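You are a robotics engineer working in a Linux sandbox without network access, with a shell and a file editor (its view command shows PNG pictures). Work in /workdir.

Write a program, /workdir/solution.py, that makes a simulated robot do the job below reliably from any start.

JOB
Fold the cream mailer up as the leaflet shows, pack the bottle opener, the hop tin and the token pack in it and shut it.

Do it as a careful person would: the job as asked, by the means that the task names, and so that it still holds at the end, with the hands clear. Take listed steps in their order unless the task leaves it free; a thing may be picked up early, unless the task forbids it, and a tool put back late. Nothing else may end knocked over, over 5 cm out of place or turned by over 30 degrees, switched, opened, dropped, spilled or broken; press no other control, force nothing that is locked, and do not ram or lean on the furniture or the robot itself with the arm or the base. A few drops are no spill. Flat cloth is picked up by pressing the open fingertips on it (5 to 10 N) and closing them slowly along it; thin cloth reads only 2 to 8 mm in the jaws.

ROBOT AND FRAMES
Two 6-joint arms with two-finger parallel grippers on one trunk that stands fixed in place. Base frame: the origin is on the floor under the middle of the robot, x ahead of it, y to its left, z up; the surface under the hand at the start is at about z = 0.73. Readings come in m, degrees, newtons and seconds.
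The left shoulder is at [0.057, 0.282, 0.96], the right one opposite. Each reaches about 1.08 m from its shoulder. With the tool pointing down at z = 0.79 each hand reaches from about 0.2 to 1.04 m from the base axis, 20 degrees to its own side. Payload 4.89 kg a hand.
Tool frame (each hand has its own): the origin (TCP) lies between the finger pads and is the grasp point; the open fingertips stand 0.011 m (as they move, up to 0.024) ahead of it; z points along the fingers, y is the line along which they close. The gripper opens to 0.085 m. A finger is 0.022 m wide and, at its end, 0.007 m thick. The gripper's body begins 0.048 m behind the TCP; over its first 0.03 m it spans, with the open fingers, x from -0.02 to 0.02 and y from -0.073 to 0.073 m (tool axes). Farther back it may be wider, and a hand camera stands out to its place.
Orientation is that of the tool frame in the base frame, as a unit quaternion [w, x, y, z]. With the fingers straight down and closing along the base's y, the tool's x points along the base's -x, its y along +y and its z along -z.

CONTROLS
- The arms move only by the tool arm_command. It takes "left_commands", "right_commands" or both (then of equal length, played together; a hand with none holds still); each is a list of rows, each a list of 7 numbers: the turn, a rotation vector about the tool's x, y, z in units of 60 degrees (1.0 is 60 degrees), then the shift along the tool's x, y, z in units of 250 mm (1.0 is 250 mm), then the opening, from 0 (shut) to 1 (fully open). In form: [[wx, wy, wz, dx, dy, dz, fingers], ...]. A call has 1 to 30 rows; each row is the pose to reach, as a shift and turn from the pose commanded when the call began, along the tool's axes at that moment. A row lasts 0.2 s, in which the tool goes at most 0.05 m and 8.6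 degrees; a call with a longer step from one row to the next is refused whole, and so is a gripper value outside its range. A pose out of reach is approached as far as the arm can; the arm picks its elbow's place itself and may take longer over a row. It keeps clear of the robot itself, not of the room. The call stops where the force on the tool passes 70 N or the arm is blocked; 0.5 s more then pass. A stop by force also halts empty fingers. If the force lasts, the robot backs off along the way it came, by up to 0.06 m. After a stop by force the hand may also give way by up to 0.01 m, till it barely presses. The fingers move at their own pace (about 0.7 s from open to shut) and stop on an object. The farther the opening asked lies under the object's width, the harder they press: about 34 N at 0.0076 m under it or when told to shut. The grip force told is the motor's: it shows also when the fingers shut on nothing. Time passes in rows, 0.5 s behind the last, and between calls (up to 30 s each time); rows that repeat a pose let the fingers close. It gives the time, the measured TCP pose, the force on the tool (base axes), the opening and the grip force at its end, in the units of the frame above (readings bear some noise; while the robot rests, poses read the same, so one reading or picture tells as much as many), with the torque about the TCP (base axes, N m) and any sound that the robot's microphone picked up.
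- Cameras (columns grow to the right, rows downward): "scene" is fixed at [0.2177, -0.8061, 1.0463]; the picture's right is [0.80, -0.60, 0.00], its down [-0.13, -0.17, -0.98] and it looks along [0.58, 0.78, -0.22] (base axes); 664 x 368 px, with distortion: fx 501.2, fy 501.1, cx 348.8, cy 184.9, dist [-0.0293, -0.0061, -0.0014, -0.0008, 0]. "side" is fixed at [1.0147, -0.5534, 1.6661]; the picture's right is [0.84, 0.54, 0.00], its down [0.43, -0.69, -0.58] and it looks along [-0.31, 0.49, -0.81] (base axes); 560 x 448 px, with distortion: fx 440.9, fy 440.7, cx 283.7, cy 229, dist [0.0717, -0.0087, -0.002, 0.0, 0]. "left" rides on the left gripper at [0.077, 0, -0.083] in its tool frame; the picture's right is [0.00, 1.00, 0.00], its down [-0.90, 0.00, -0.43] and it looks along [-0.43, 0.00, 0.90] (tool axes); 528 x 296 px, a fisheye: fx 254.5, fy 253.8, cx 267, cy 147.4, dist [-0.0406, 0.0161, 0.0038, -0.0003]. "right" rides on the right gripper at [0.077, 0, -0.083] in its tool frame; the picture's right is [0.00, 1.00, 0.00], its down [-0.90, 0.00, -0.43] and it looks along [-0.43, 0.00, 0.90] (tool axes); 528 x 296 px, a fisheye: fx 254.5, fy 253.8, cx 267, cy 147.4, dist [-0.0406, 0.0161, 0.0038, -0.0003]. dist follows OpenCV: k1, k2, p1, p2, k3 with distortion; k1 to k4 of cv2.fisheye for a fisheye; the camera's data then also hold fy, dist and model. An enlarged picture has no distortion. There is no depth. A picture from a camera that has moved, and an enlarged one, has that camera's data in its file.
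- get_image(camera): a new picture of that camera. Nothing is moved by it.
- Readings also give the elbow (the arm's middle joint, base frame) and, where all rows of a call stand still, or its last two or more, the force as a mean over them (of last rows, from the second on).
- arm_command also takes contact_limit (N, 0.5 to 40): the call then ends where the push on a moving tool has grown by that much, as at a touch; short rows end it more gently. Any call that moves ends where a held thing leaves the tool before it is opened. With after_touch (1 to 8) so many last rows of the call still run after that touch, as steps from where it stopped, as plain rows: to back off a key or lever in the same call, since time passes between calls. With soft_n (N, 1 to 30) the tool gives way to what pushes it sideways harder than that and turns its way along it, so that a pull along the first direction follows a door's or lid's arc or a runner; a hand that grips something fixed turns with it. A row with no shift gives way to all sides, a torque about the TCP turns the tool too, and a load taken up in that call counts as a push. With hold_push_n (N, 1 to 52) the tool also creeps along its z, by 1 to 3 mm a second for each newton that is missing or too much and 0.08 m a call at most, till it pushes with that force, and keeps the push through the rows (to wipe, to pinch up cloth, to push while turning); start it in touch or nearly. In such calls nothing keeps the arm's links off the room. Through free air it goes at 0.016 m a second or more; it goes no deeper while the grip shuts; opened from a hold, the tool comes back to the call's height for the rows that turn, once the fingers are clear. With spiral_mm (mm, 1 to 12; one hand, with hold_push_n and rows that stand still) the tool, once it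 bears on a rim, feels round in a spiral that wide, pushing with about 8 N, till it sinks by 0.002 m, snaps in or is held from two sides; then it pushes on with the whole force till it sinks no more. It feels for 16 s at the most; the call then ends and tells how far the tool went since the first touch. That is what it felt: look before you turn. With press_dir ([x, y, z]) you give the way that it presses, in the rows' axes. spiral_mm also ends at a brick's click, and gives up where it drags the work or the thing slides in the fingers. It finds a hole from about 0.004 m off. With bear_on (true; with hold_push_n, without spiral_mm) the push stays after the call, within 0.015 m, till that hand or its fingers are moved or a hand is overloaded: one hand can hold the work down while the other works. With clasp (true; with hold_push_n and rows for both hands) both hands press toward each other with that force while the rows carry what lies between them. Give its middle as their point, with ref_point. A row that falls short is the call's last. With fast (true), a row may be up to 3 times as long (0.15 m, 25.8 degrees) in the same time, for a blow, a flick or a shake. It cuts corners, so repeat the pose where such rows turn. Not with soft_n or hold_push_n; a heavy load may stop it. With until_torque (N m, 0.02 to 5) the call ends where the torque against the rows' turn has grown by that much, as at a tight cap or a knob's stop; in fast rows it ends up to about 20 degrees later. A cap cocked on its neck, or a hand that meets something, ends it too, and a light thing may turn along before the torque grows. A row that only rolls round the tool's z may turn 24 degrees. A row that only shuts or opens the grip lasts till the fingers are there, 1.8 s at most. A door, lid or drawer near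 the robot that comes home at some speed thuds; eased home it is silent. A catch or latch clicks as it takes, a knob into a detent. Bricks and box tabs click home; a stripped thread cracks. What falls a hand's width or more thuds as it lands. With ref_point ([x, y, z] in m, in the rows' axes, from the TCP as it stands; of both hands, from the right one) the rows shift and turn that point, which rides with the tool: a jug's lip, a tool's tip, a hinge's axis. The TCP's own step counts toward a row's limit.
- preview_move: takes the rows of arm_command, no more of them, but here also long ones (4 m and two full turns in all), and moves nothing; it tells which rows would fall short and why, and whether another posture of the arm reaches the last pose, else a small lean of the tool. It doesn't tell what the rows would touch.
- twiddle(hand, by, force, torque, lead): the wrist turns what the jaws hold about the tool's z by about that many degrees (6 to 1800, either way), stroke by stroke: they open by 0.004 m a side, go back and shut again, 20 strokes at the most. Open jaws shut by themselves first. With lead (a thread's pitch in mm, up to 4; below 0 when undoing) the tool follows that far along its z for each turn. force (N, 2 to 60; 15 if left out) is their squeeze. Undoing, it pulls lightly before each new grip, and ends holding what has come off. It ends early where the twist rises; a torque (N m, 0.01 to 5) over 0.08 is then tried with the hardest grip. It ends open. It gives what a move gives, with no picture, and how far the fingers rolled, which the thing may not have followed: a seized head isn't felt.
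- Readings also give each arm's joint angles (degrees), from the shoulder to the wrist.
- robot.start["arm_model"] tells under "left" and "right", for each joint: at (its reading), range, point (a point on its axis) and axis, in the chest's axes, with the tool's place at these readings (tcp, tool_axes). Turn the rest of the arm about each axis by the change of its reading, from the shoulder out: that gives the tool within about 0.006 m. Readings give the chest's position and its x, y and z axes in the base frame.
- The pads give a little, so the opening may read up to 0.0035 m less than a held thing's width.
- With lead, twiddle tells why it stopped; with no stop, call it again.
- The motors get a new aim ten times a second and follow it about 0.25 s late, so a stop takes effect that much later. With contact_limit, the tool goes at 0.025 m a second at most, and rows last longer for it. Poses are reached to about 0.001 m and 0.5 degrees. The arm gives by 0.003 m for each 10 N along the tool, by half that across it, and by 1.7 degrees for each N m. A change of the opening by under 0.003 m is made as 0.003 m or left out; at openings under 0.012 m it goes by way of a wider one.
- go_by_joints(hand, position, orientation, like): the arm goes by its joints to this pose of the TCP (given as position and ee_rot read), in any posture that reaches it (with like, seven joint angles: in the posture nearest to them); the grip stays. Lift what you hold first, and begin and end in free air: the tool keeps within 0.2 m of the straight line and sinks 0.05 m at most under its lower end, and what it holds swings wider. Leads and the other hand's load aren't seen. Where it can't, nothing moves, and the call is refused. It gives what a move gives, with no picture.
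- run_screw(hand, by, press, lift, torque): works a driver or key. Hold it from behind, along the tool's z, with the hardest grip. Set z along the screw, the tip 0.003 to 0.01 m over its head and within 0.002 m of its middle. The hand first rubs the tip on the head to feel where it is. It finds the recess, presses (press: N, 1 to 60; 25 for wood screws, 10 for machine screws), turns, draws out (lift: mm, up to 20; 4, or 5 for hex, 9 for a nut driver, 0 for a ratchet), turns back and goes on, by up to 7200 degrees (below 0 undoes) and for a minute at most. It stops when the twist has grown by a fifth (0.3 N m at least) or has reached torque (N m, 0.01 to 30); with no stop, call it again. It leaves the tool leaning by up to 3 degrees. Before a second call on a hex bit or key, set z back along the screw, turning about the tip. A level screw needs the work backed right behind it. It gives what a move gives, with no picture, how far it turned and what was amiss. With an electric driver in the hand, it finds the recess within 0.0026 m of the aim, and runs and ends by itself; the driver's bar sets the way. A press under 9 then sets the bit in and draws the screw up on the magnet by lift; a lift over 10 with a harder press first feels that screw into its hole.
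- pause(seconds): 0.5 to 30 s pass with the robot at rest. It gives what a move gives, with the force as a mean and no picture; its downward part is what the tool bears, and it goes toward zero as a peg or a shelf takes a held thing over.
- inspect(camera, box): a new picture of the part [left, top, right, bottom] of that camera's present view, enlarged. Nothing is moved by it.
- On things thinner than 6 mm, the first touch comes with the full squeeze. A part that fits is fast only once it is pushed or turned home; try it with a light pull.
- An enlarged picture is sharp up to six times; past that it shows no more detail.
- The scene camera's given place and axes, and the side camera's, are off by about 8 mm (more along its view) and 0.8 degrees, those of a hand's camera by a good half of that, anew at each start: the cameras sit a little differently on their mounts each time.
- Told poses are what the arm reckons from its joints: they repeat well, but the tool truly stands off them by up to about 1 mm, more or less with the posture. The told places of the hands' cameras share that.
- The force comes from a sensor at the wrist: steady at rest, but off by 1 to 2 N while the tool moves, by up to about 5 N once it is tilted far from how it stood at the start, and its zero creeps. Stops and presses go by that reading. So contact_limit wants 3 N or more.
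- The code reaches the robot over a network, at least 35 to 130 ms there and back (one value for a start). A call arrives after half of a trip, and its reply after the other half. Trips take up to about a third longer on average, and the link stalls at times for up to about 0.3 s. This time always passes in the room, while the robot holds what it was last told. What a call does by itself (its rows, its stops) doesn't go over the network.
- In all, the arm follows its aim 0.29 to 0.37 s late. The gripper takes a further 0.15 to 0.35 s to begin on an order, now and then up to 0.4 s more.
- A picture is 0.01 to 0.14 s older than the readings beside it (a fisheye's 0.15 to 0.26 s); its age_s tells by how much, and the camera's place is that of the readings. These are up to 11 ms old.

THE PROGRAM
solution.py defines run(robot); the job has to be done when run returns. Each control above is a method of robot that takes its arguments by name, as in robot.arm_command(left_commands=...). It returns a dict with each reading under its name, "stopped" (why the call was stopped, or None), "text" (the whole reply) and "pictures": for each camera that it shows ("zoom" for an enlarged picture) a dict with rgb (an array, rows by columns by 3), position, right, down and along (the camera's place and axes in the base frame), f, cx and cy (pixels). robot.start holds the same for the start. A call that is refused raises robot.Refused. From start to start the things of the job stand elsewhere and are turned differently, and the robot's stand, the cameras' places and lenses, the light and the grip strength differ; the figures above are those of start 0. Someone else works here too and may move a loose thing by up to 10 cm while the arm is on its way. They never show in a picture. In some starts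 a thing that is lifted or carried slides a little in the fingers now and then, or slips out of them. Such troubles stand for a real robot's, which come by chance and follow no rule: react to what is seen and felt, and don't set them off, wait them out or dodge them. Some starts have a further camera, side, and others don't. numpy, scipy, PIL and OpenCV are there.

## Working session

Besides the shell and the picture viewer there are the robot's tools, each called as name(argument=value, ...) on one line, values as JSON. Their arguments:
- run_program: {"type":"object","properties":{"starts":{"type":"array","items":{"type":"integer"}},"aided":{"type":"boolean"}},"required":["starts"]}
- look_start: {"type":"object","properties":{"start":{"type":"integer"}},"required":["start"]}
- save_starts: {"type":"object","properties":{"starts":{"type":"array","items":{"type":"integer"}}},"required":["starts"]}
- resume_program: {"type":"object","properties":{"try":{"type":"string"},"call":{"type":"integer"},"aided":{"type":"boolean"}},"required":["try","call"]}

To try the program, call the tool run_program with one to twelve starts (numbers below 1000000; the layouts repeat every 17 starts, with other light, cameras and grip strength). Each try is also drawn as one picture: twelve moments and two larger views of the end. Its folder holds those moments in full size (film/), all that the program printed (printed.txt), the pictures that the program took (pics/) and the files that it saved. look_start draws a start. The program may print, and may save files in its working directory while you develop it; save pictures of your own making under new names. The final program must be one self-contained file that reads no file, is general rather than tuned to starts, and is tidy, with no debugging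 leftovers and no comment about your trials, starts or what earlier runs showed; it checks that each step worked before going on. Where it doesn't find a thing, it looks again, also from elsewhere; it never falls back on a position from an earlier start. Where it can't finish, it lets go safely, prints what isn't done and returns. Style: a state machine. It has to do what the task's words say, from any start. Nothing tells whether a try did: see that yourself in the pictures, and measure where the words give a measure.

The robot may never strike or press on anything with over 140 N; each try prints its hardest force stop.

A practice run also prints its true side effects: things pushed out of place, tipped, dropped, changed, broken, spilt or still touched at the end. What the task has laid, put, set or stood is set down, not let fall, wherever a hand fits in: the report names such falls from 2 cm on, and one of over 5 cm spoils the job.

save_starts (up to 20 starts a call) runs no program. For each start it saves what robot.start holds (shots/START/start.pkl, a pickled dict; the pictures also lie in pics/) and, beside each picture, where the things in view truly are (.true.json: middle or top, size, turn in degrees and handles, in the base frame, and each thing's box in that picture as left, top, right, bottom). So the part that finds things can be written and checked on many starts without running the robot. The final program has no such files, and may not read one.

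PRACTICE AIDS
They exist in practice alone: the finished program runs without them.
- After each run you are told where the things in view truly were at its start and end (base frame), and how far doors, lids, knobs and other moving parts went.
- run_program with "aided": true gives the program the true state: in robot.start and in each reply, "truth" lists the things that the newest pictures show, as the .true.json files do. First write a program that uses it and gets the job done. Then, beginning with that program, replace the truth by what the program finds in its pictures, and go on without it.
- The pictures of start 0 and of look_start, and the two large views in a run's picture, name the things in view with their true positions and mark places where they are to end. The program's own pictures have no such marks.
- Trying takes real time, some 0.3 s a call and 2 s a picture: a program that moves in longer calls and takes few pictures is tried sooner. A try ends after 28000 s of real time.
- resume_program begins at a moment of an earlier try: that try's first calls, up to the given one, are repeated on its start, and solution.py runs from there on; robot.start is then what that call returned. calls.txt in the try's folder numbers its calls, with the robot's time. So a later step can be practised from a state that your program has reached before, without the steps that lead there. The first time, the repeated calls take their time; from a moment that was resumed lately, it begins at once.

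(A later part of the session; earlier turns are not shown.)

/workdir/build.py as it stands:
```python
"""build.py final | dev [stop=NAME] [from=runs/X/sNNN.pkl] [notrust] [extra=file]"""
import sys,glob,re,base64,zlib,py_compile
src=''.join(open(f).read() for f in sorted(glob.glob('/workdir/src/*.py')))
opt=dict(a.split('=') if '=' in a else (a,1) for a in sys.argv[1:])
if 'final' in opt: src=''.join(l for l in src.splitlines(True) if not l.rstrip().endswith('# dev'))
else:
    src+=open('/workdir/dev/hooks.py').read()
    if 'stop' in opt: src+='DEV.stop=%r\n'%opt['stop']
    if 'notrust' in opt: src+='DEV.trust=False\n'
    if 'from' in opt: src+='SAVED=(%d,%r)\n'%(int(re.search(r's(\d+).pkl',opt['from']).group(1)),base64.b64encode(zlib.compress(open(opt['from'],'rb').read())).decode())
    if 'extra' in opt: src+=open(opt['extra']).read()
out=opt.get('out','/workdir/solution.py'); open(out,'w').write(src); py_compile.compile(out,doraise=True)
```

run_program(starts=[497,507,509], aided=true)

```text
start 497: the program ran to its end; ended at 582 s after 299 calls; force stops 0; side effects: none; picture: runs/063_start497/film.png
truly, at the start (base frame, m): cream mailer middle [0.79, 0.267, 0.731], turned 152.0 degrees; bottle opener middle [0.807, 0.57, 0.739], turned -4.0 degrees; cream mailer inside top [0.788, 0.263, 0.733], turned 152.0 degrees; hop tin middle [0.845, 0.477, 0.739], turned 173.0 degrees; token pack middle [0.887, -0.203, 0.739], turned 37.0 degrees; cream mailer tuck flap middle [0.664, 0.025, 0.731], turned to -0.0 degrees (shut 90.0, open 0.0); cream mailer right lid wing middle [0.601, 0.156, 0.731], turned to 0.0 degrees (shut 90.0, open 0.0); cream mailer lid middle [0.704, 0.103, 0.731], turned to -0.0 degrees (shut 90.0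, open 0.0); cream mailer right inner wall middle [0.609, 0.361, 0.731], turned to 0.0 degrees (shut 90.0, open 0.0); cream mailer right wall top middle [0.639, 0.345, 0.731], turned to 0.0 degrees (shut 90.0, open 0.0); cream mailer right front ear middle [0.719, 0.407, 0.731], turned to -0.0 degrees (shut 90.0, open 0.0); cream mailer right outer wall middle [0.67, 0.329, 0.731], turned to 0.0 degrees (shut 90.0, open 0.0); cream mailer left lid wing middle [0.806, 0.049, 0.731], turned to 0.0 degrees (shut 90.0, open 0.0); cream mailer right back ear middle [0.634, 0.244, 0.731], turned to 0.0 degrees (shut 90.0, open 0.0); cream mailer back wall middle [0.746, 0.184, 0.731], turned to -0.0 degrees (shut 90.0, open 0.0); cream mailer front wall middle [0.832, 0.349, 0.731], turned to 0.0 degrees (shut 90.0, open 0.0)
truly, at the end (base frame, m): cream mailer middle [0.681, 0.005, 0.731], turned -90.0 degrees; bottle opener middle [0.72, 0.007, 0.742], turned -90.0 degrees; cream mailer inside top [0.685, 0.005, 0.733], turned -90.0 degrees; hop tin middle [0.663, 0.063, 0.742], turned 172.0 degrees; token pack middle [0.663, -0.02, 0.742], turned 90.0 degrees; cream mailer right lid wing middle [0.722, -0.086, 0.856], turned to 91.7 degrees (shut 90.0, open 0.0); cream mailer left lid wing middle [0.722, 0.096, 0.856], turned to 91.2 degrees (shut 90.0, open 0.0); cream mailer tuck flap middle [0.731, 0.005, 0.937], turned to 37.5 degrees (shut 90.0, open 0.0); cream mailer right wall top middle [0.681, -0.095, 0.795], turned to 88.2 degrees (shut 90.0, open 0.0); cream mailer left wall top middle [0.681, 0.105, 0.795], turned to 86.9 degrees (shut 90.0, open 0.0); cream mailer right front ear middle [0.646, -0.095, 0.762], turned to 89.5 degrees (shut 90.0, open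 0.0); cream mailer left front ear middle [0.647, 0.105, 0.762], turned to 89.5 degrees (shut 90.0, open 0.0); cream mailer right outer wall middle [0.681, -0.099, 0.763], turned to 89.6 degrees (shut 90.0, open 0.0); cream mailer left outer wall middle [0.681, 0.109, 0.763], turned to 89.6 degrees (shut 90.0, open 0.0); cream mailer right inner wall middle [0.681, -0.091, 0.764], turned to 91.2 degrees (shut 90.0, open 0.0); cream mailer left inner wall middle [0.681, 0.101, 0.764], turned to 92.4 degrees (shut 90.0, open 0.0)
truly, parts that move: cream mailer tuck flap turns from 90 (shut) to 0 (open) degrees: -0 at the start, -0 to 46.5 on the way, 37.5 at the end; cream mailer right lid wing turns from 90 (shut) to 0 (open) degrees: 0 at the start, 0 to 161.6 on the way, 91.7 at the end; cream mailer lid turns from 90 (shut) to 0 (open) degrees: -0 at the start, -5.2 to 7.8 on the way, -0.9 at the end; cream mailer right inner wall turns from 90 (shut) to 0 (open) degrees: 0 at the start, 0 to 105.1 on the way, 91.2 at the end; cream mailer right wall top turns from 90 (shut) to 0 (open) degrees: 0 at the start, -0.1 to 99.5 on the way, 88.2 at the end; cream mailer right front ear turns from 90 (shut) to 0 (open) degrees: -0 at the start, -14.2 to 144 on the way, 89.5 at the end; cream mailer right outer wall turns from 90 (shut) to 0 (open) degrees: 0 at the start, -0.2 to 90.4 on the way, 89.6 at the end; cream mailer left lid wing turns from 90 (shut) to 0 (open) degrees: 0 at the start, 0 to 161.4 on the way, 91.2 at the end
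shut_lid []: a pose was out of reach
shut_lid []: a pose was out of reach
shut_lid []: a pose was out of reach
Not done: shutting the lid

start 507: the program ran to its end; ended at 571 s after 296 calls; force stops 0; side effects: none; picture: runs/063_start507/film.png
truly, at the start (base frame, m): cream mailer middle [0.745, 0.015, 0.731], turned -128.0 degrees; bottle opener middle [0.691, 0.363, 0.739], turned 135.0 degrees; cream mailer inside top [0.748, 0.013, 0.733], turned -128.0 degrees; hop tin middle [0.604, 0.194, 0.739], turned -126.0 degrees; token pack middle [0.815, -0.507, 0.739], turned -147.0 degrees; cream mailer right inner wall middle [0.62, -0.146, 0.731], turned to 0.0 degrees (shut 90.0, open 0.0); cream mailer right wall top middle [0.641, -0.119, 0.731], turned to 0.0 degrees (shut 90.0, open 0.0); cream mailer right back ear middle [0.74, -0.141, 0.731], turned to 0.0 degrees (shut 90.0, open 0.0); cream mailer right outer wall middle [0.663, -0.092, 0.731], turned to 0.0 degrees (shut 90.0, open 0.0); cream mailer right lid wing middle [0.822, -0.189, 0.731], turned to 0.0 degrees (shut 90.0, open 0.0); cream mailer right front ear middle [0.595, -0.03, 0.731], turned to -0.0 degrees (shut 90.0, open 0.0); cream mailer left front ear middle [0.75, 0.172, 0.731], turned to -0.0 degrees (shut 90.0, open 0.0); cream mailer back wall middle [0.819, -0.041, 0.731], turned to -0.0 degrees (shut 90.0, open 0.0); cream mailer left inner wall middle [0.869, 0.177, 0.731], turned to 0.0 degrees (shut 90.0, open 0.0); cream mailer left wall top middle [0.849, 0.15, 0.731], turned to 0.0 degrees (shut 90.0, open 0.0); cream mailer lid middle [0.891, -0.097, 0.731], turned to -0.0 degrees (shut 90.0, open 0.0)
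truly, at the end (base frame, m): cream mailer middle [0.618, -0.074, 0.731], turned -89.0 degrees; bottle opener middle [0.657, -0.075, 0.742], turned -90.0 degrees; cream mailer inside top [0.622, -0.074, 0.733], turned -89.0 degrees; hop tin middle [0.601, -0.016, 0.742], turned -126.0 degrees; token pack middle [0.599, -0.103, 0.742], turned -88.0 degrees; cream mailer left wall top middle [0.616, 0.026, 0.795], turned to 86.0 degrees (shut 90.0, open 0.0); cream mailer right wall top middle [0.62, -0.175, 0.795], turned to 89.9 degrees (shut 90.0, open 0.0); cream mailer left front ear middle [0.582, 0.025, 0.762], turned to 89.5 degrees (shut 90.0, open 0.0); cream mailer right front ear middle [0.586, -0.175, 0.762], turned to 89.5 degrees (shut 90.0, open 0.0); cream mailer left lid wing middle [0.617, 0.017, 0.769], turned to 91.1 degrees (shut 90.0, open 0.0); cream mailer right lid wing middle [0.62, -0.166, 0.769], turned to 91.5 degrees (shut 90.0, open 0.0); cream mailer left outer wall middle [0.616, 0.029, 0.763], turned to 89.6 degrees (shut 90.0, open 0.0); cream mailer left inner wall middle [0.616, 0.022, 0.764], turned to 93.3 degrees (shut 90.0, open 0.0); cream mailer right outer wall middle [0.62, -0.178, 0.763], turned to 89.6 degrees (shut 90.0, open 0.0); cream mailer right inner wall middle [0.62, -0.171, 0.764], turned to 89.4 degrees (shut 90.0, open 0.0); cream mailer left back ear middle [0.65, 0.026, 0.761], turned to 89.6 degrees (shut 90.0, open 0.0)
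truly, parts that move: cream mailer right inner wall turns from 90 (shut) to 0 (open) degrees: 0 at the start, 0 to 109.3 on the way, 89.4 at the end; cream mailer right wall top turns from 90 (shut) to 0 (open) degrees: 0 at the start, 0 to 99.6 on the way, 89.9 at the end; cream mailer right back ear turns from 90 (shut) to 0 (open) degrees: 0 at the start, -48.8 to 144 on the way, 89.5 at the end; cream mailer right outer wall turns from 90 (shut) to 0 (open) degrees: 0 at the start, 0 to 90.4 on the way, 89.6 at the end; cream mailer right lid wing turns from 90 (shut) to 0 (open) degrees: 0 at the start, 0 to 160.3 on the way, 91.5 at the end; cream mailer right front ear turns from 90 (shut) to 0 (open) degrees: -0 at the start, -14 to 141.6 on the way, 89.5 at the end; cream mailer left front ear turns from 90 (shut) to 0 (open) degrees: -0 at the start, -14 to 145.6 on the way, 89.5 at the end; cream mailer back wall turns from 90 (shut) to 0 (open) degrees: -0 at the start, -0.4 to 153.2 on the way, 91.2 at the end
pack ['token pack']: the jaws missed it
The mailer is folded, packed and shut.

start 509: the program ran to its end; ended at 534 s after 272 calls; force stops 0; side effects: none; picture: runs/063_start509/film.png
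truly, at the start (base frame, m): cream mailer middle [0.673, 0.059, 0.731], turned -61.0 degrees; bottle opener middle [0.698, 0.429, 0.739], turned -13.0 degrees; cream mailer inside top [0.677, 0.061, 0.733], turned -61.0 degrees; hop tin middle [0.848, 0.42, 0.739], turned -122.0 degrees; token pack middle [0.704, -0.313, 0.739], turned 86.0 degrees; cream mailer right front ear middle [0.654, -0.097, 0.731], turned to -0.0 degrees (shut 90.0, open 0.0); cream mailer front wall middle [0.592, 0.014, 0.731], turned to 0.0 degrees (shut 90.0, open 0.0); cream mailer left inner wall middle [0.575, 0.238, 0.731], turned to 0.0 degrees (shut 90.0, open 0.0); cream mailer right outer wall middle [0.738, -0.059, 0.731], turned to 0.0 degrees (shut 90.0, open 0.0); cream mailer right wall top middle [0.755, -0.09, 0.731], turned to 0.0 degrees (shut 90.0, open 0.0); cream mailer left wall top middle [0.592, 0.208, 0.731], turned to 0.0 degrees (shut 90.0, open 0.0); cream mailer right inner wall middle [0.771, -0.12, 0.731], turned to 0.0 degrees (shut 90.0, open 0.0); cream mailer left outer wall middle [0.608, 0.177, 0.731], turned to 0.0 degrees (shut 90.0, open 0.0); cream mailer left back ear middle [0.692, 0.215, 0.731], turned to 0.0 degrees (shut 90.0, open 0.0); cream mailer left front ear middle [0.532, 0.127, 0.731], turned to -0.0 degrees (shut 90.0, open 0.0); cream mailer left lid wing middle [0.78, 0.249, 0.731], turned to 0.0 degrees (shut 90.0, open 0.0)
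truly, at the end (base frame, m): cream mailer middle [0.611, -0.004, 0.731], turned -89.0 degrees; bottle opener middle [0.647, -0.003, 0.742], turned -90.0 degrees; cream mailer inside top [0.615, -0.004, 0.733], turned -89.0 degrees; hop tin middle [0.588, 0.054, 0.742], turned -116.0 degrees; token pack middle [0.594, -0.031, 0.742], turned 92.0 degrees; cream mailer left wall top middle [0.609, 0.096, 0.795], turned to 83.7 degrees (shut 90.0, open 0.0); cream mailer right wall top middle [0.613, -0.104, 0.795], turned to 86.9 degrees (shut 90.0, open 0.0); cream mailer left front ear middle [0.574, 0.095, 0.762], turned to 89.5 degrees (shut 90.0, open 0.0); cream mailer right front ear middle [0.579, -0.105, 0.762], turned to 89.5 degrees (shut 90.0, open 0.0); cream mailer left lid wing middle [0.609, 0.087, 0.769], turned to 92.1 degrees (shut 90.0, open 0.0); cream mailer right lid wing middle [0.613, -0.095, 0.769], turned to 91.6 degrees (shut 90.0, open 0.0); cream mailer left outer wall middle [0.609, 0.099, 0.763], turned to 89.6 degrees (shut 90.0, open 0.0); cream mailer left inner wall middle [0.609, 0.092, 0.764], turned to 95.6 degrees (shut 90.0, open 0.0); cream mailer right outer wall middle [0.613, -0.108, 0.763], turned to 89.6 degrees (shut 90.0, open 0.0); cream mailer right inner wall middle [0.613, -0.1, 0.764], turned to 92.4 degrees (shut 90.0, open 0.0); cream mailer left back ear middle [0.642, 0.097, 0.761], turned to 89.6 degrees (shut 90.0, open 0.0)
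truly, parts that move: cream mailer right front ear turns from 90 (shut) to 0 (open) degrees: -0 at the start, -8.6 to 145 on the way, 89.5 at the end; cream mailer front wall turns from 90 (shut) to 0 (open) degrees: 0 at the start, 0 to 139 on the way, 89.2 at the end; cream mailer left inner wall turns from 90 (shut) to 0 (open) degrees: 0 at the start, 0 to 110 on the way, 95.6 at the end; cream mailer right outer wall turns from 90 (shut) to 0 (open) degrees: 0 at the start, 0 to 90.4 on the way, 89.6 at the end; cream mailer right wall top turns from 90 (shut) to 0 (open) degrees: 0 at the start, 0 to 99.5 on the way, 86.9 at the end; cream mailer left wall top turns from 90 (shut) to 0 (open) degrees: 0 at the start, -0.6 to 99.2 on the way, 83.7 at the end; cream mailer right inner wall turns from 90 (shut) to 0 (open) degrees: 0 at the start, 0 to 109.7 on the way, 92.4 at the end; cream mailer left outer wall turns from 90 (shut) to 0 (open) degrees: 0 at the start, -0.1 to 90.4 on the way, 89.6 at the end
The mailer is folded, packed and shut.
```

```bash
cd /workdir; cat src/d_plan.py; grep -A6 -m1 "=== .* shut_lid" runs/063_start497/log.txt | cut -c1-260; grep -E "TABLE|slide_box" runs/063_start497/log.txt | cut -c1-120
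```

```text
# ---------------------------------------------------------------------------------------------
# Room on the table
# ---------------------------------------------------------------------------------------------

OVERHANG = 38
ITEM_MARGIN = 12
HAND_ROOM = 92
SIDE_ROOM = [Slab([(-50, -400), (65, -400), (65, 400), (-50, 400)])]
LID_ROOM = [Slab([(170, -280), (330, -280), (330, 0), (170, 0)])]


def work_place(table, frame, goal):
    """Where the box is folded up: square to the robot, wholly on the table, clear of the trunk and near the goal."""
    nearest = max(table.edge + 115, 555)
    return Frame(np.clip(frame.x, nearest, nearest + 25), np.clip(frame.y, goal.y - 45, goal.y + 45), 0)


def box_distance(frame, point):
    """How far a point lies from the walls of the folded box and from the wings of its upright lid."""
    x, y, _ = frame.local(point)
    return min(np.hypot(max(abs(x) - 65, 0), max(abs(y) - 106, 0)), np.hypot(x - 62, max(abs(y) - 146, 0)))


def roomy_place(frame, grip, others):
    """The nearest place for the box that leaves room for a hand at the grip and stays off the other items."""
    shifts = sorted(((x, y) for x in range(0, 101, 10) for y in range(-160, 161, 10)), key=np.linalg.norm)
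    for x, y in shifts:
        place = Frame(frame.x + x, frame.y + y, 0)
        if box_distance(place, grip) > HAND_ROOM + 12 and all(box_distance(place, other) > 65 for other in others):
            return place
    raise Setback('there is no room to slide the box to')


def route(start, goal, pivot=None):
    """Closely spaced frames from start to goal; with a pivot, the blank turns there about its middle."""
    yaw = wrap(start.yaw)
    stops = [(start.x, start.y, yaw)]
    if pivot is not None:
        stops += [(*(pivot - 55 * turn(EZ, a)[:2, 0]), a) for a in np.linspace(yaw, 0, int(abs(yaw) / 6) + 2)]
    stops = np.array(stops + [(goal.x, goal.y, 0)])
    frames = [Frame(*stops[0])]
    for a, b in zip(stops, stops[1:]):
        count = int(np.abs((b - a) / (25, 25, 6.1)).max()) + 1
        frames += [Frame(*place) for place in np.linspace(a, b, count + 1)[1:]]
    return frames


def room_to_fold(table, frames):
    """The cells that the card and the hands sweep from the flat blank's route on."""
    grid, goal = table.grid, frames[-1]
    return (grid.covered(MAILER.values(), frames) | grid.covered(LID_ROOM, [goal])
            | grid.covered(SIDE_ROOM, [work_place(table, goal, goal)]))


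def plan_route(table, start, items, goal=None):
    """The way of the flat blank to a goal at the table's near edge that keeps clear of what stands about."""
    grid = table.grid
    near_obstacles = grid.distance(table.obstacles) < 25
    near_items = [grid.distance(grid.covered(item.model.values(), [item.frame])) < ITEM_MARGIN for item in items]
    x = max(table.edge + 124.5 - OVERHANG, 444)
    rightmost = max(table.right + 360, 375 - x)
    plans = []
    for y in [goal.y] if goal else np.arange(rightmost, max(table.left - 360, rightmost + 1), 15):
        pivots = [np.array([table.edge + inset, y]) for inset in (200, 225)]
        for pivot in [None] * int(abs(wrap(start.yaw)) < 25) + pivots:
            frames = route(start, Frame(x, y, 0), pivot)
            swept = room_to_fold(table, frames[1:])
            cost = (10 * (swept & near_obstacles).sum() + 25 * sum((swept & cells).any() for cells in near_items)
                    + abs(y) * 0.3 + 1.5 * len(frames) + 60 * (pivot is not None))
            plans.append((cost, frames))
    return min(plans, key=lambda plan: plan[0])[1]


def notch_finger(notch, roll, gap, z):
    """The shut fingers in a notch (signs of its X and Y) between an outer wall and an ear of the flat blank."""
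    rot = aim(roll=roll)
    return tip_at((*np.multiply(notch, np.abs(rot[:2, :2]) @ (11, 7.5) + gap + (63.5, 157)), z), rot)


def plan_stroke(table, frames):
    """The notches in which two fingers can take the blank farthest along the frames.

    Opposite notches turn it; once it lies nearly square, the two far ones draw it toward the robot.
    Returns the frames covered, each hand's notch and the fingers' roll.
    """
    pairs = [({1: (x, y), -1: (-x, -y)}, 0) for x in (-1, 1) for y in (1, -1)]
    if max(abs(frame.yaw) for frame in frames) < 15 and frames[0].x > frames[-1].x - 10:
        pairs.append(({hand: (1, hand) for hand in HAND}, 5))
    strokes = []
    for notches, bonus in pairs:
        count, stretch = 0, 0
        for frame in frames:
            poses = {hand: frame(notch_finger(notches[hand], 0, 0, 0)) for hand in HAND}
            spare = min(spare_reach(hand, pose) for hand, pose in poses.items())
            left, right = poses[1][0], poses[-1][0]
            if left[1] - right[1] < 120 or min(left[0], right[0]) < table.edge + 5 or spare < -115:
                break
            count, stretch = count + 1, max(stretch, -spare)
        middle = (frames[0].yaw + frames[max(count - 1, 0)].yaw) / 2
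        strokes.append((count + bonus - stretch / 10, frames[:count], notches, 90 * round(middle / 90)))
    return max(strokes, key=lambda stroke: (len(stroke[1]) > 1, stroke[0]))[1:]


def parking_place(table, needed, item, others, hand, middle):
    """The nearest free spot for an item on its hand's side of the table."""
    grid = table.grid
    radius = max(np.hypot(*slab.corners.T).max() for slab in item.model.values())
    taken = needed | ~table.top
    for other in others:
        taken |= grid.distance(grid.covered(other.model.values(), [other.frame])) < 15
    room = np.minimum(grid.distance(taken), grid.distance(table.obstacles) - 45) - radius
    cost = np.hypot(grid.x - item.frame.x, grid.y - item.frame.y) + 50 * np.maximum(35 - room, 0)
    reach = np.hypot(grid.x - arm_foot(hand)[0], grid.y - arm_foot(hand)[1])
    cost[((grid.y - middle) * hand < 0) | (reach > 830) | (room < 5)] = np.inf
    k = np.unravel_index(cost.argmin(), cost.shape)
    if np.isinf(cost[k]):
        raise Setback('no free spot on the table')
    return np.array([grid.x[k], grid.y[k]])
=== 278 shut_lid ()
279 t540 shut_lid:1536 |  | 681,5,1,0 t0 | L-2,1,-3 R-1,0,0 o0.0/75.1 
280 t542 shut_lid:1538 |  | 681,5,1,0 t0 | L-1,2,-4 R0,0,0 o0.0/75.1 
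281 t543 shut_lid:1540 |  | 681,5,1,0 t0 | L-2,1,-4 R0,-1,0 o0.0/75.1 row 5 (row 5: joint 3 at its end (1 is at the shoulder); short by 0.011 m and 0.0 degrees)
##  shut_lid []: a pose was out of reach
282 t546 retreat:1135 |  | 681,5,1,0 t0 | L-2,1,-4 R0,0,0 o0.0/75.1 
283 t550 look:1078 |  | 681,5,1,0 t0 | L0,0,-1 R0,0,0 o0.0/0.0 
TABLE 550.0 -475.0 725.0 mounts [ 1.7  1.8  5.8 -0.4 -0.3 -0. ] [-2.9  6.  -5.  -0.2 -0.1 -0.1] support 0.75
78 t136 slide_box:1290 |  | 593,4,2,0 t0 | L0,0,0 R0,0,0 o2.9/0.0 
100 t198 slide_box:1290 | F=88 B=88 | 664,6,2,0 t0 | L0,0,0 R0,0,0 o2.9/0.0 
116 t236 slide_box:1290 | F=88 | 667,6,2,0 t0 | L0,0,0 R0,0,0 o0.0/2.9 
132 t274 slide_box:1290 | F=88 | 671,6,2,0 t0 | L0,0,0 R0,0,0 o0.0/2.9 
158 t317 slide_box:1290 |  | 673,6,2,0 t0 | L0,0,0 R0,0,0 o2.9/0.0 
244 t455 slide_box:1290 |  | 677,6,2,0 t1 | L0,0,0 R-1,0,0 o0.0/2.9 
257 t482 slide_box:1290 |  | 680,5,2,0 t1 | L0,0,0 R0,0,0 o0.0/2.9 
269 t512 slide_box:1290 |  | 681,5,2,0 t1 | L0,0,0 R0,0,0 o2.9/0.0 
```

```bash
cd /workdir; for r in runs/059_* runs/060_start484 runs/061* runs/063_start50*; do echo $r; grep -A16 -m1 "=== .* shut_lid" $r/log.txt | sed -n '5,13p' | awk -F'|' '{split($4,a," "); printf "%s[%s %s] ", $2, a[2], a[3]} END{print ""}' | sed 's/o0.0\///g; s/  */ /g' | cut -c1-420; done
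```

```text
runs/059_start443
 B=91 lid=37 flap=70 [R-3,0,3 76.0] lid=47 flap=82 [R-3,0,3 60.5] lid=51 flap=97 [R-4,0,3 54.4] lid=55 flap=108 [R-4,0,2 49.0] lid=58 flap=117 [R-4,0,2 43.6] lid=61 [R-2,1,1 46.4] lid=64 flap=112 [R-4,0,3 51.1] lid=70 flap=103 [R0,0,0 69.8] [R-1,0,1 70.6] 
runs/059_start447
 B=91 lid=37 flap=70 [R-1,0,2 75.7] lid=46 flap=82 [R-2,0,3 60.5] lid=51 flap=96 [R-2,0,2 54.1] lid=55 flap=108 [R-4,0,2 48.8] lid=60 flap=116 [R-4,-2,2 44.4] lid=64 [R-4,0,1 44.4] lid=67 flap=111 [R-2,1,0 49.9] flap=103 [R1,0,0 69.9] lid=71 [R1,0,2 70.4] 
runs/059_start448
 B=91 lid=36 flap=72 [R-1,0,3 75.7] lid=47 flap=80 [R-2,0,3 60.1] lid=51 flap=94 [R-4,0,3 53.6] lid=55 flap=105 [R-4,-1,2 48.4] lid=59 flap=114 [R-4,0,2 43.7] lid=62 flap=112 [R-3,-1,1 47.3] lid=66 flap=108 [R-4,0,2 51.2] lid=70 flap=103 [R0,0,0 70.7] [R0,0,0 70.7] 
runs/059_start449
 B=91 lid=37 flap=70 [R-1,0,4 75.9] lid=46 flap=82 [R-2,-1,4 60.1] lid=51 flap=96 [R-3,-1,3 54.8] lid=55 flap=108 [R-4,-1,3 48.5] lid=59 flap=116 [R-4,1,3 43.9] lid=64 flap=117 [R-3,0,3 43.9] lid=67 flap=111 [R-2,-1,1 50.5] flap=104 [R1,-1,2 71.3] lid=70 [R0,0,4 71.3] 
runs/059_start460
 B=91 lid=37 flap=69 [R-2,0,3 76.0] lid=47 flap=80 [R-2,1,2 60.9] lid=52 flap=94 [R-3,0,4 54.5] lid=56 flap=106 [R-4,0,3 48.7] lid=59 flap=115 [R-4,0,3 43.5] lid=62 flap=113 [R-1,1,3 46.4] lid=67 flap=109 [R-2,0,2 50.8] flap=103 [R0,0,0 70.5] lid=71 [R2,1,2 71.3] 
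runs/059_start464
 B=91 lid=36 flap=72 [R-1,0,4 75.2] lid=46 flap=81 [R-1,-1,4 59.5] lid=51 flap=94 [R-2,1,4 54.4] lid=55 flap=106 [R-3,0,4 48.8] lid=59 flap=115 [R-4,0,4 43.2] lid=62 flap=112 [R-2,0,5 46.7] lid=67 flap=109 [R-1,0,3 50.4] flap=103 [R1,0,2 70.4] lid=70 [R1,0,4 70.7] 
runs/059_start465
 B=91 lid=37 flap=72 [R-1,0,3 75.2] lid=47 flap=82 [R-1,0,4 59.7] lid=51 flap=96 [R-3,-1,3 54.3] lid=55 flap=108 [R-4,0,2 48.6] lid=58 flap=117 [R-4,0,2 43.3] lid=61 [R-3,-1,3 44.5] lid=66 flap=113 [R-3,-1,2 49.8] flap=103 [R1,0,1 70.7] lid=71 [R0,-1,3 70.7] 
runs/059_start466
 B=91 lid=36 flap=70 [R0,-1,3 75.6] lid=46 flap=82 [R-3,0,4 60.0] lid=51 flap=98 [R-3,-1,3 53.6] lid=55 flap=110 [R-4,-1,3 48.5] lid=59 flap=118 [R-4,0,2 43.5] [R-1,0,2 45.6] lid=64 flap=112 [R-2,0,4 51.1] flap=103 [R0,0,3 70.5] lid=70 [R0,0,2 69.9] 
runs/059_start477
 B=91 lid=36 flap=71 [R-2,-1,4 76.4] lid=46 flap=82 [R-2,0,3 59.6] lid=50 flap=96 [R-2,0,4 54.4] lid=54 flap=107 [R-3,0,4 48.8] lid=58 flap=116 [R-3,0,4 43.2] lid=61 flap=114 [R-2,0,3 46.8] lid=64 flap=110 [R-2,2,6 51.2] flap=104 [R2,0,2 70.8] lid=70 [R1,0,4 71.2] 
runs/059_start481
 B=91 lid=37 flap=70 [R-2,0,4 76.0] lid=47 flap=82 [R-2,1,3 60.0] lid=51 flap=95 [R-3,0,3 54.4] lid=56 flap=108 [R-4,0,3 49.6] lid=60 flap=117 [R-4,0,3 44.8] [R-2,0,3 44.8] lid=65 flap=109 [R-2,0,4 51.5] lid=69 flap=103 [R0,1,0 70.1] [R2,0,2 71.2] 
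runs/060_start484
 B=91 lid=36 flap=74 [R-1,0,3 76.3] lid=46 flap=82 [R-2,0,3 60.0] lid=51 flap=96 [R-2,0,4 54.7] lid=55 flap=109 [R-4,0,4 48.7] lid=59 flap=117 [R-4,0,4 43.7] lid=62 flap=114 [R-2,0,4 47.3] lid=66 flap=110 [R-3,0,5 51.6] flap=103 [R0,0,3 70.3] lid=72 flap=102 [R0,0,3 70.3] 
runs/061_start482
 B=91 lid=36 flap=72 [R-1,0,3 75.6] lid=47 flap=80 [R-3,0,2 60.8] lid=51 flap=95 [R-4,-1,2 54.4] lid=55 flap=108 [R-6,0,2 48.4] lid=59 flap=116 [R-6,0,2 44.4] lid=60 [R-6,0,2 44.8] lid=65 flap=111 [R-5,1,2 51.2] flap=104 [R-1,0,0 70.8] lid=70 [R-1,0,2 71.2] 
runs/063_start507
 B=91 lid=37 flap=70 [R-2,-1,3 75.6] lid=46 flap=81 [R-3,0,3 61.2] lid=51 flap=95 [R-3,0,3 55.2] lid=55 flap=108 [R-3,0,3 49.2] lid=59 flap=117 [R-3,0,3 44.4] lid=63 [R-2,0,2 44.4] lid=66 flap=112 [R-1,1,1 50.4] lid=64 flap=103 [R3,0,2 71.2] lid=70 [R1,0,3 71.2] 
runs/063_start509
 B=91 lid=36 flap=70 [R-1,-1,3 75.9] lid=46 flap=80 [R-3,0,4 60.7] lid=51 flap=94 [R-3,0,2 54.4] lid=54 flap=107 [R-4,0,2 48.8] lid=58 flap=115 [R-4,0,1 43.7] lid=62 flap=114 [R-3,1,1 47.4] lid=67 flap=109 [R-3,0,1 50.3] flap=103 [R0,0,0 70.3] lid=69 [R1,0,2 71.0] 
```

```bash
cd /workdir; cat dev/x_peek.py; cat dev/x_lid.py
```

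```text
def run(robot):
    take(robot.start); s = robot.start
    builtins.print({k: s[k] for k in s if k.endswith(('force', 'opening', 'position')) or k in ('stopped', 'clock')})
    r = robot.get_image(camera='left'); take(r); r = robot.get_image(camera='right'); take(r); r = robot.get_image(camera='scene'); take(r)
    try: r = robot.get_image(camera='side'); take(r)
    except Exception: pass
    builtins.print(' '.join('%s=%.1f' % kv for kv in true_state().items()), DEV.T['cream mailer']['tilt'])
    for n in ITEMS:
        if n in DEV.T: builtins.print(n, DEV.T[n]['centre'], DEV.T[n]['yaw'], DEV.T[n]['tilt'])

def run(robot):
    job = DEV.job = Job(robot); take(robot.start); self = job
    take(robot.get_image(camera='left')); take(robot.get_image(camera='right'))
    st = {n: 0.0 for n in MAILER if n != 'base'}
    def frame(dx):
        s = true_state(); job.frame = Frame(s['x'] + dx, s['y'], s['yaw'])
    frame(0)
    backing = pushing({'B': 90}, 'B', 110, 75, aim(-14, -58), -1.5)
    over = astride_lid(0, 42, -10, 48, 75)
    self.go({1: [aside(1), shifted(backing, 25, 170, 60), shifted(backing, 20, 0, 5)], -1: [shifted(over, -20, -200, 50)]})
    self.go({1: [backing] * 2}, step=10)
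    for name, step, stages in VARIANTS:
        out = []
        for dx in (-4, -7):
            frame(dx); x0 = true_state()['x']
            P = [astride_lid(*s, 75) for s in stages]
            self.go({-1: [shifted(P[0], z=35), P[0]]})
            self.go({-1: P[1:] + P[-1:]}, step=step)
            s = true_state(); out.append('%d: lid %.0f flap %.0f dx %.0f' % (dx, s['lid'], s['flap'], s['x'] - x0))
            self.go({-1: P[-2::-1] + [shifted(P[0], z=35)]}, step=step)
            s = true_state(); out[-1] += ' (%.0f %.0f %.0f)' % (s['B'], s['lid'], s['flap'])
        builtins.print(name, ' | '.join(out))
VARIANTS = [('orig', 15, ((0, 42, -10, 48), (4, 55, -10, 48), (12, 66, -10, 48))),
            ('out40', 15, ((0, 42, -10, 40), (4, 55, -10, 40), (12, 66, -10, 42)))]
```

```bash
cd /workdir; python3 build.py dev notrust extra=dev/x_peek.py && echo ok
```

```text
ok
```

resume_program(try="062_start509", call=277, aided=true)

```text
start 509: the program ran to its end; ended at 529 s after 4 calls; force stops 0; side effects: gift back is still touched; gift flap is still touched; picture: runs/064_start509/film.png
truly, at the start (base frame, m): cream mailer middle [0.673, 0.059, 0.731], turned -61.0 degrees; bottle opener middle [0.698, 0.429, 0.739], turned -13.0 degrees; cream mailer inside top [0.677, 0.061, 0.733], turned -61.0 degrees; hop tin middle [0.848, 0.42, 0.739], turned -122.0 degrees; token pack middle [0.704, -0.313, 0.739], turned 86.0 degrees; cream mailer right front ear middle [0.654, -0.097, 0.731], turned to -0.0 degrees (shut 90.0, open 0.0); cream mailer front wall middle [0.592, 0.014, 0.731], turned to 0.0 degrees (shut 90.0, open 0.0); cream mailer left inner wall middle [0.575, 0.238, 0.731], turned to 0.0 degrees (shut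 90.0, open 0.0); cream mailer right outer wall middle [0.738, -0.059, 0.731], turned to 0.0 degrees (shut 90.0, open 0.0); cream mailer right wall top middle [0.755, -0.09, 0.731], turned to 0.0 degrees (shut 90.0, open 0.0); cream mailer left wall top middle [0.592, 0.208, 0.731], turned to 0.0 degrees (shut 90.0, open 0.0); cream mailer right inner wall middle [0.771, -0.12, 0.731], turned to 0.0 degrees (shut 90.0, open 0.0); cream mailer left outer wall middle [0.608, 0.177, 0.731], turned to 0.0 degrees (shut 90.0, open 0.0); cream mailer left back ear middle [0.692, 0.215, 0.731], turned to 0.0 degrees (shut 90.0, open 0.0); cream mailer left front ear middle [0.532, 0.127, 0.731], turned to -0.0 degrees (shut 90.0, open 0.0); cream mailer left lid wing middle [0.78, 0.249, 0.731], turned to 0.0 degrees (shut 90.0, open 0.0)
truly, at the end (base frame, m): cream mailer middle [0.614, -0.003, 0.731], turned -89.0 degrees; bottle opener middle [0.65, -0.002, 0.742], turned -90.0 degrees; cream mailer inside top [0.618, -0.003, 0.733], turned -89.0 degrees; hop tin middle [0.592, 0.055, 0.742], turned -115.0 degrees; token pack middle [0.596, -0.03, 0.742], turned 91.0 degrees; cream mailer tuck flap middle [0.564, -0.004, 0.843], turned to 95.6 degrees (shut 90.0, open 0.0); cream mailer left lid wing middle [0.61, 0.088, 0.813], turned to 91.4 degrees (shut 90.0, open 0.0); cream mailer lid middle [0.626, -0.003, 0.831], turned to 51.4 degrees (shut 90.0, open 0.0); cream mailer left wall top middle [0.612, 0.097, 0.795], turned to 83.5 degrees (shut 90.0, open 0.0); cream mailer left inner wall middle [0.612, 0.093, 0.764], turned to 95.8 degrees (shut 90.0, open 0.0); cream mailer left outer wall middle [0.612, 0.101, 0.763], turned to 89.6 degrees (shut 90.0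, open 0.0); cream mailer back wall middle [0.674, -0.002, 0.763], turned to 91.2 degrees (shut 90.0, open 0.0); cream mailer front wall middle [0.552, -0.004, 0.763], turned to 89.3 degrees (shut 90.0, open 0.0); cream mailer right lid wing middle [0.613, -0.094, 0.813], turned to 92.0 degrees (shut 90.0, open 0.0); cream mailer right wall top middle [0.615, -0.103, 0.795], turned to 85.7 degrees (shut 90.0, open 0.0); cream mailer right inner wall middle [0.615, -0.099, 0.764], turned to 93.7 degrees (shut 90.0, open 0.0)
truly, parts that move: cream mailer right front ear turns from 90 (shut) to 0 (open) degrees: -0 at the start, -9.1 to 143.9 on the way, 89.5 at the end; cream mailer front wall turns from 90 (shut) to 0 (open) degrees: 0 at the start, 0 to 139.2 on the way, 89.3 at the end; cream mailer left inner wall turns from 90 (shut) to 0 (open) degrees: 0 at the start, 0 to 109.3 on the way, 95.8 at the end; cream mailer right outer wall turns from 90 (shut) to 0 (open) degrees: 0 at the start, 0 to 90.4 on the way, 89.6 at the end; cream mailer right wall top turns from 90 (shut) to 0 (open) degrees: 0 at the start, 0 to 99.5 on the way, 85.7 at the end; cream mailer left wall top turns from 90 (shut) to 0 (open) degrees: 0 at the start, -0.2 to 98.6 on the way, 83.5 at the end; cream mailer right inner wall turns from 90 (shut) to 0 (open) degrees: 0 at the start, 0 to 106.2 on the way, 93.7 at the end; cream mailer left outer wall turns from 90 (shut) to 0 (open) degrees: 0 at the start, -0.1 to 90.4 on the way, 89.6 at the end
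{'stopped': None, 'clock': 528.6, 'left_position': [0.6901, 0.0905, 0.7928], 'left_contact_force': [3.8, -0.1, -0.4], 'left_opening': 0.0, 'left_grasp_force': 23.1, 'right_position': [0.5837, 0.0469, 0.8635], 'right_contact_force': [-3.2, -0.1, 3.7], 'right_opening': 0.0544, 'right_grasp_force': 2.5, 'chest position': [0.0001, 0.0, 0.96]}
F=89.3 B=91.2 lid=51.4 flap=95.6 eFL=89.5 eBL=89.6 oL=89.6 tL=83.5 iL=95.8 wL=91.4 tR=85.7 iR=93.7 wR=92.0 x=614.5 y=-2.5 yaw=1.0 0
bottle opener [0.65, -0.002, 0.742] -90.0 0
hop tin [0.592, 0.055, 0.742] -115.0 0
token pack [0.596, -0.03, 0.742] 91.0 0
```

```bash
cd /workdir; ls; wc -l src/*; cat build.py; cat dev/x_peek.py; cat dev/x_lid.py
```

```text
__pycache__
build.py
dev
dev_aided_ok
final_041.py
final_045.py
final_052.py
final_062.py
geo.py
m.png
m2.png
m_scene.png
mk.sh
mont.py
pics
runs
shots
solution.py
src
start0
summ.py
t.py
top.py
  212 src/a_geom.py
  372 src/b_vis.py
  105 src/c_rig.py
  120 src/d_plan.py
  122 src/e_moves.py
  637 src/f_job.py
 1568 total
"""build.py final | dev [stop=NAME] [from=runs/X/sNNN.pkl] [notrust] [extra=file]"""
import sys,glob,re,base64,zlib,py_compile
src=''.join(open(f).read() for f in sorted(glob.glob('/workdir/src/*.py')))
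opt=dict(a.split('=') if '=' in a else (a,1) for a in sys.argv[1:])
if 'final' in opt: src=''.join(l for l in src.splitlines(True) if not l.rstrip().endswith('# dev'))
else:
    src+=open('/workdir/dev/hooks.py').read()
    if 'stop' in opt: src+='DEV.stop=%r\n'%opt['stop']
    if 'notrust' in opt: src+='DEV.trust=False\n'
    if 'from' in opt: src+='SAVED=(%d,%r)\n'%(int(re.search(r's(\d+).pkl',opt['from']).group(1)),base64.b64encode(zlib.compress(open(opt['from'],'rb').read())).decode())
    if 'extra' in opt: src+=open(opt['extra']).read()
out=opt.get('out','/workdir/solution.py'); open(out,'w').write(src); py_compile.compile(out,doraise=True)

def run(robot):
    take(robot.start); s = robot.start
    builtins.print({k: s[k] for k in s if k.endswith(('force', 'opening', 'position')) or k in ('stopped', 'clock')})
    r = robot.get_image(camera='left'); take(r); r = robot.get_image(camera='right'); take(r); r = robot.get_image(camera='scene'); take(r)
    try: r = robot.get_image(camera='side'); take(r)
    except Exception: pass
    builtins.print(' '.join('%s=%.1f' % kv for kv in true_state().items()), DEV.T['cream mailer']['tilt'])
    for n in ITEMS:
        if n in DEV.T: builtins.print(n, DEV.T[n]['centre'], DEV.T[n]['yaw'], DEV.T[n]['tilt'])

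def run(robot):
    job = DEV.job = Job(robot); take(robot.start); self = job
    take(robot.get_image(camera='left')); take(robot.get_image(camera='right'))
    st = {n: 0.0 for n in MAILER if n != 'base'}
    def frame(dx):
        s = true_state(); job.frame = Frame(s['x'] + dx, s['y'], s['yaw'])
    frame(0)
    backing = pushing({'B': 90}, 'B', 110, 75, aim(-14, -58), -1.5)
    over = astride_lid(0, 42, -10, 48, 75)
    self.go({1: [aside(1), shifted(backing, 25, 170, 60), shifted(backing, 20, 0, 5)], -1: [shifted(over, -20, -200, 50)]})
    self.go({1: [backing] * 2}, step=10)
    for name, step, stages in VARIANTS:
        out = []
        for dx in (-4, -7):
            frame(dx); x0 = true_state()['x']
            P = [astride_lid(*s, 75) for s in stages]
            self.go({-1: [shifted(P[0], z=35), P[0]]})
            self.go({-1: P[1:] + P[-1:]}, step=step)
            s = true_state(); out.append('%d: lid %.0f flap %.0f dx %.0f' % (dx, s['lid'], s['flap'], s['x'] - x0))
            self.go({-1: P[-2::-1] + [shifted(P[0], z=35)]}, step=step)
            s = true_state(); out[-1] += ' (%.0f %.0f %.0f)' % (s['B'], s['lid'], s['flap'])
        builtins.print(name, ' | '.join(out))
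VARIANTS = [('orig', 15, ((0, 42, -10, 48), (4, 55, -10, 48), (12, 66, -10, 48))),
            ('out40', 15, ((0, 42, -10, 40), (4, 55, -10, 40), (12, 66, -10, 42)))]
```

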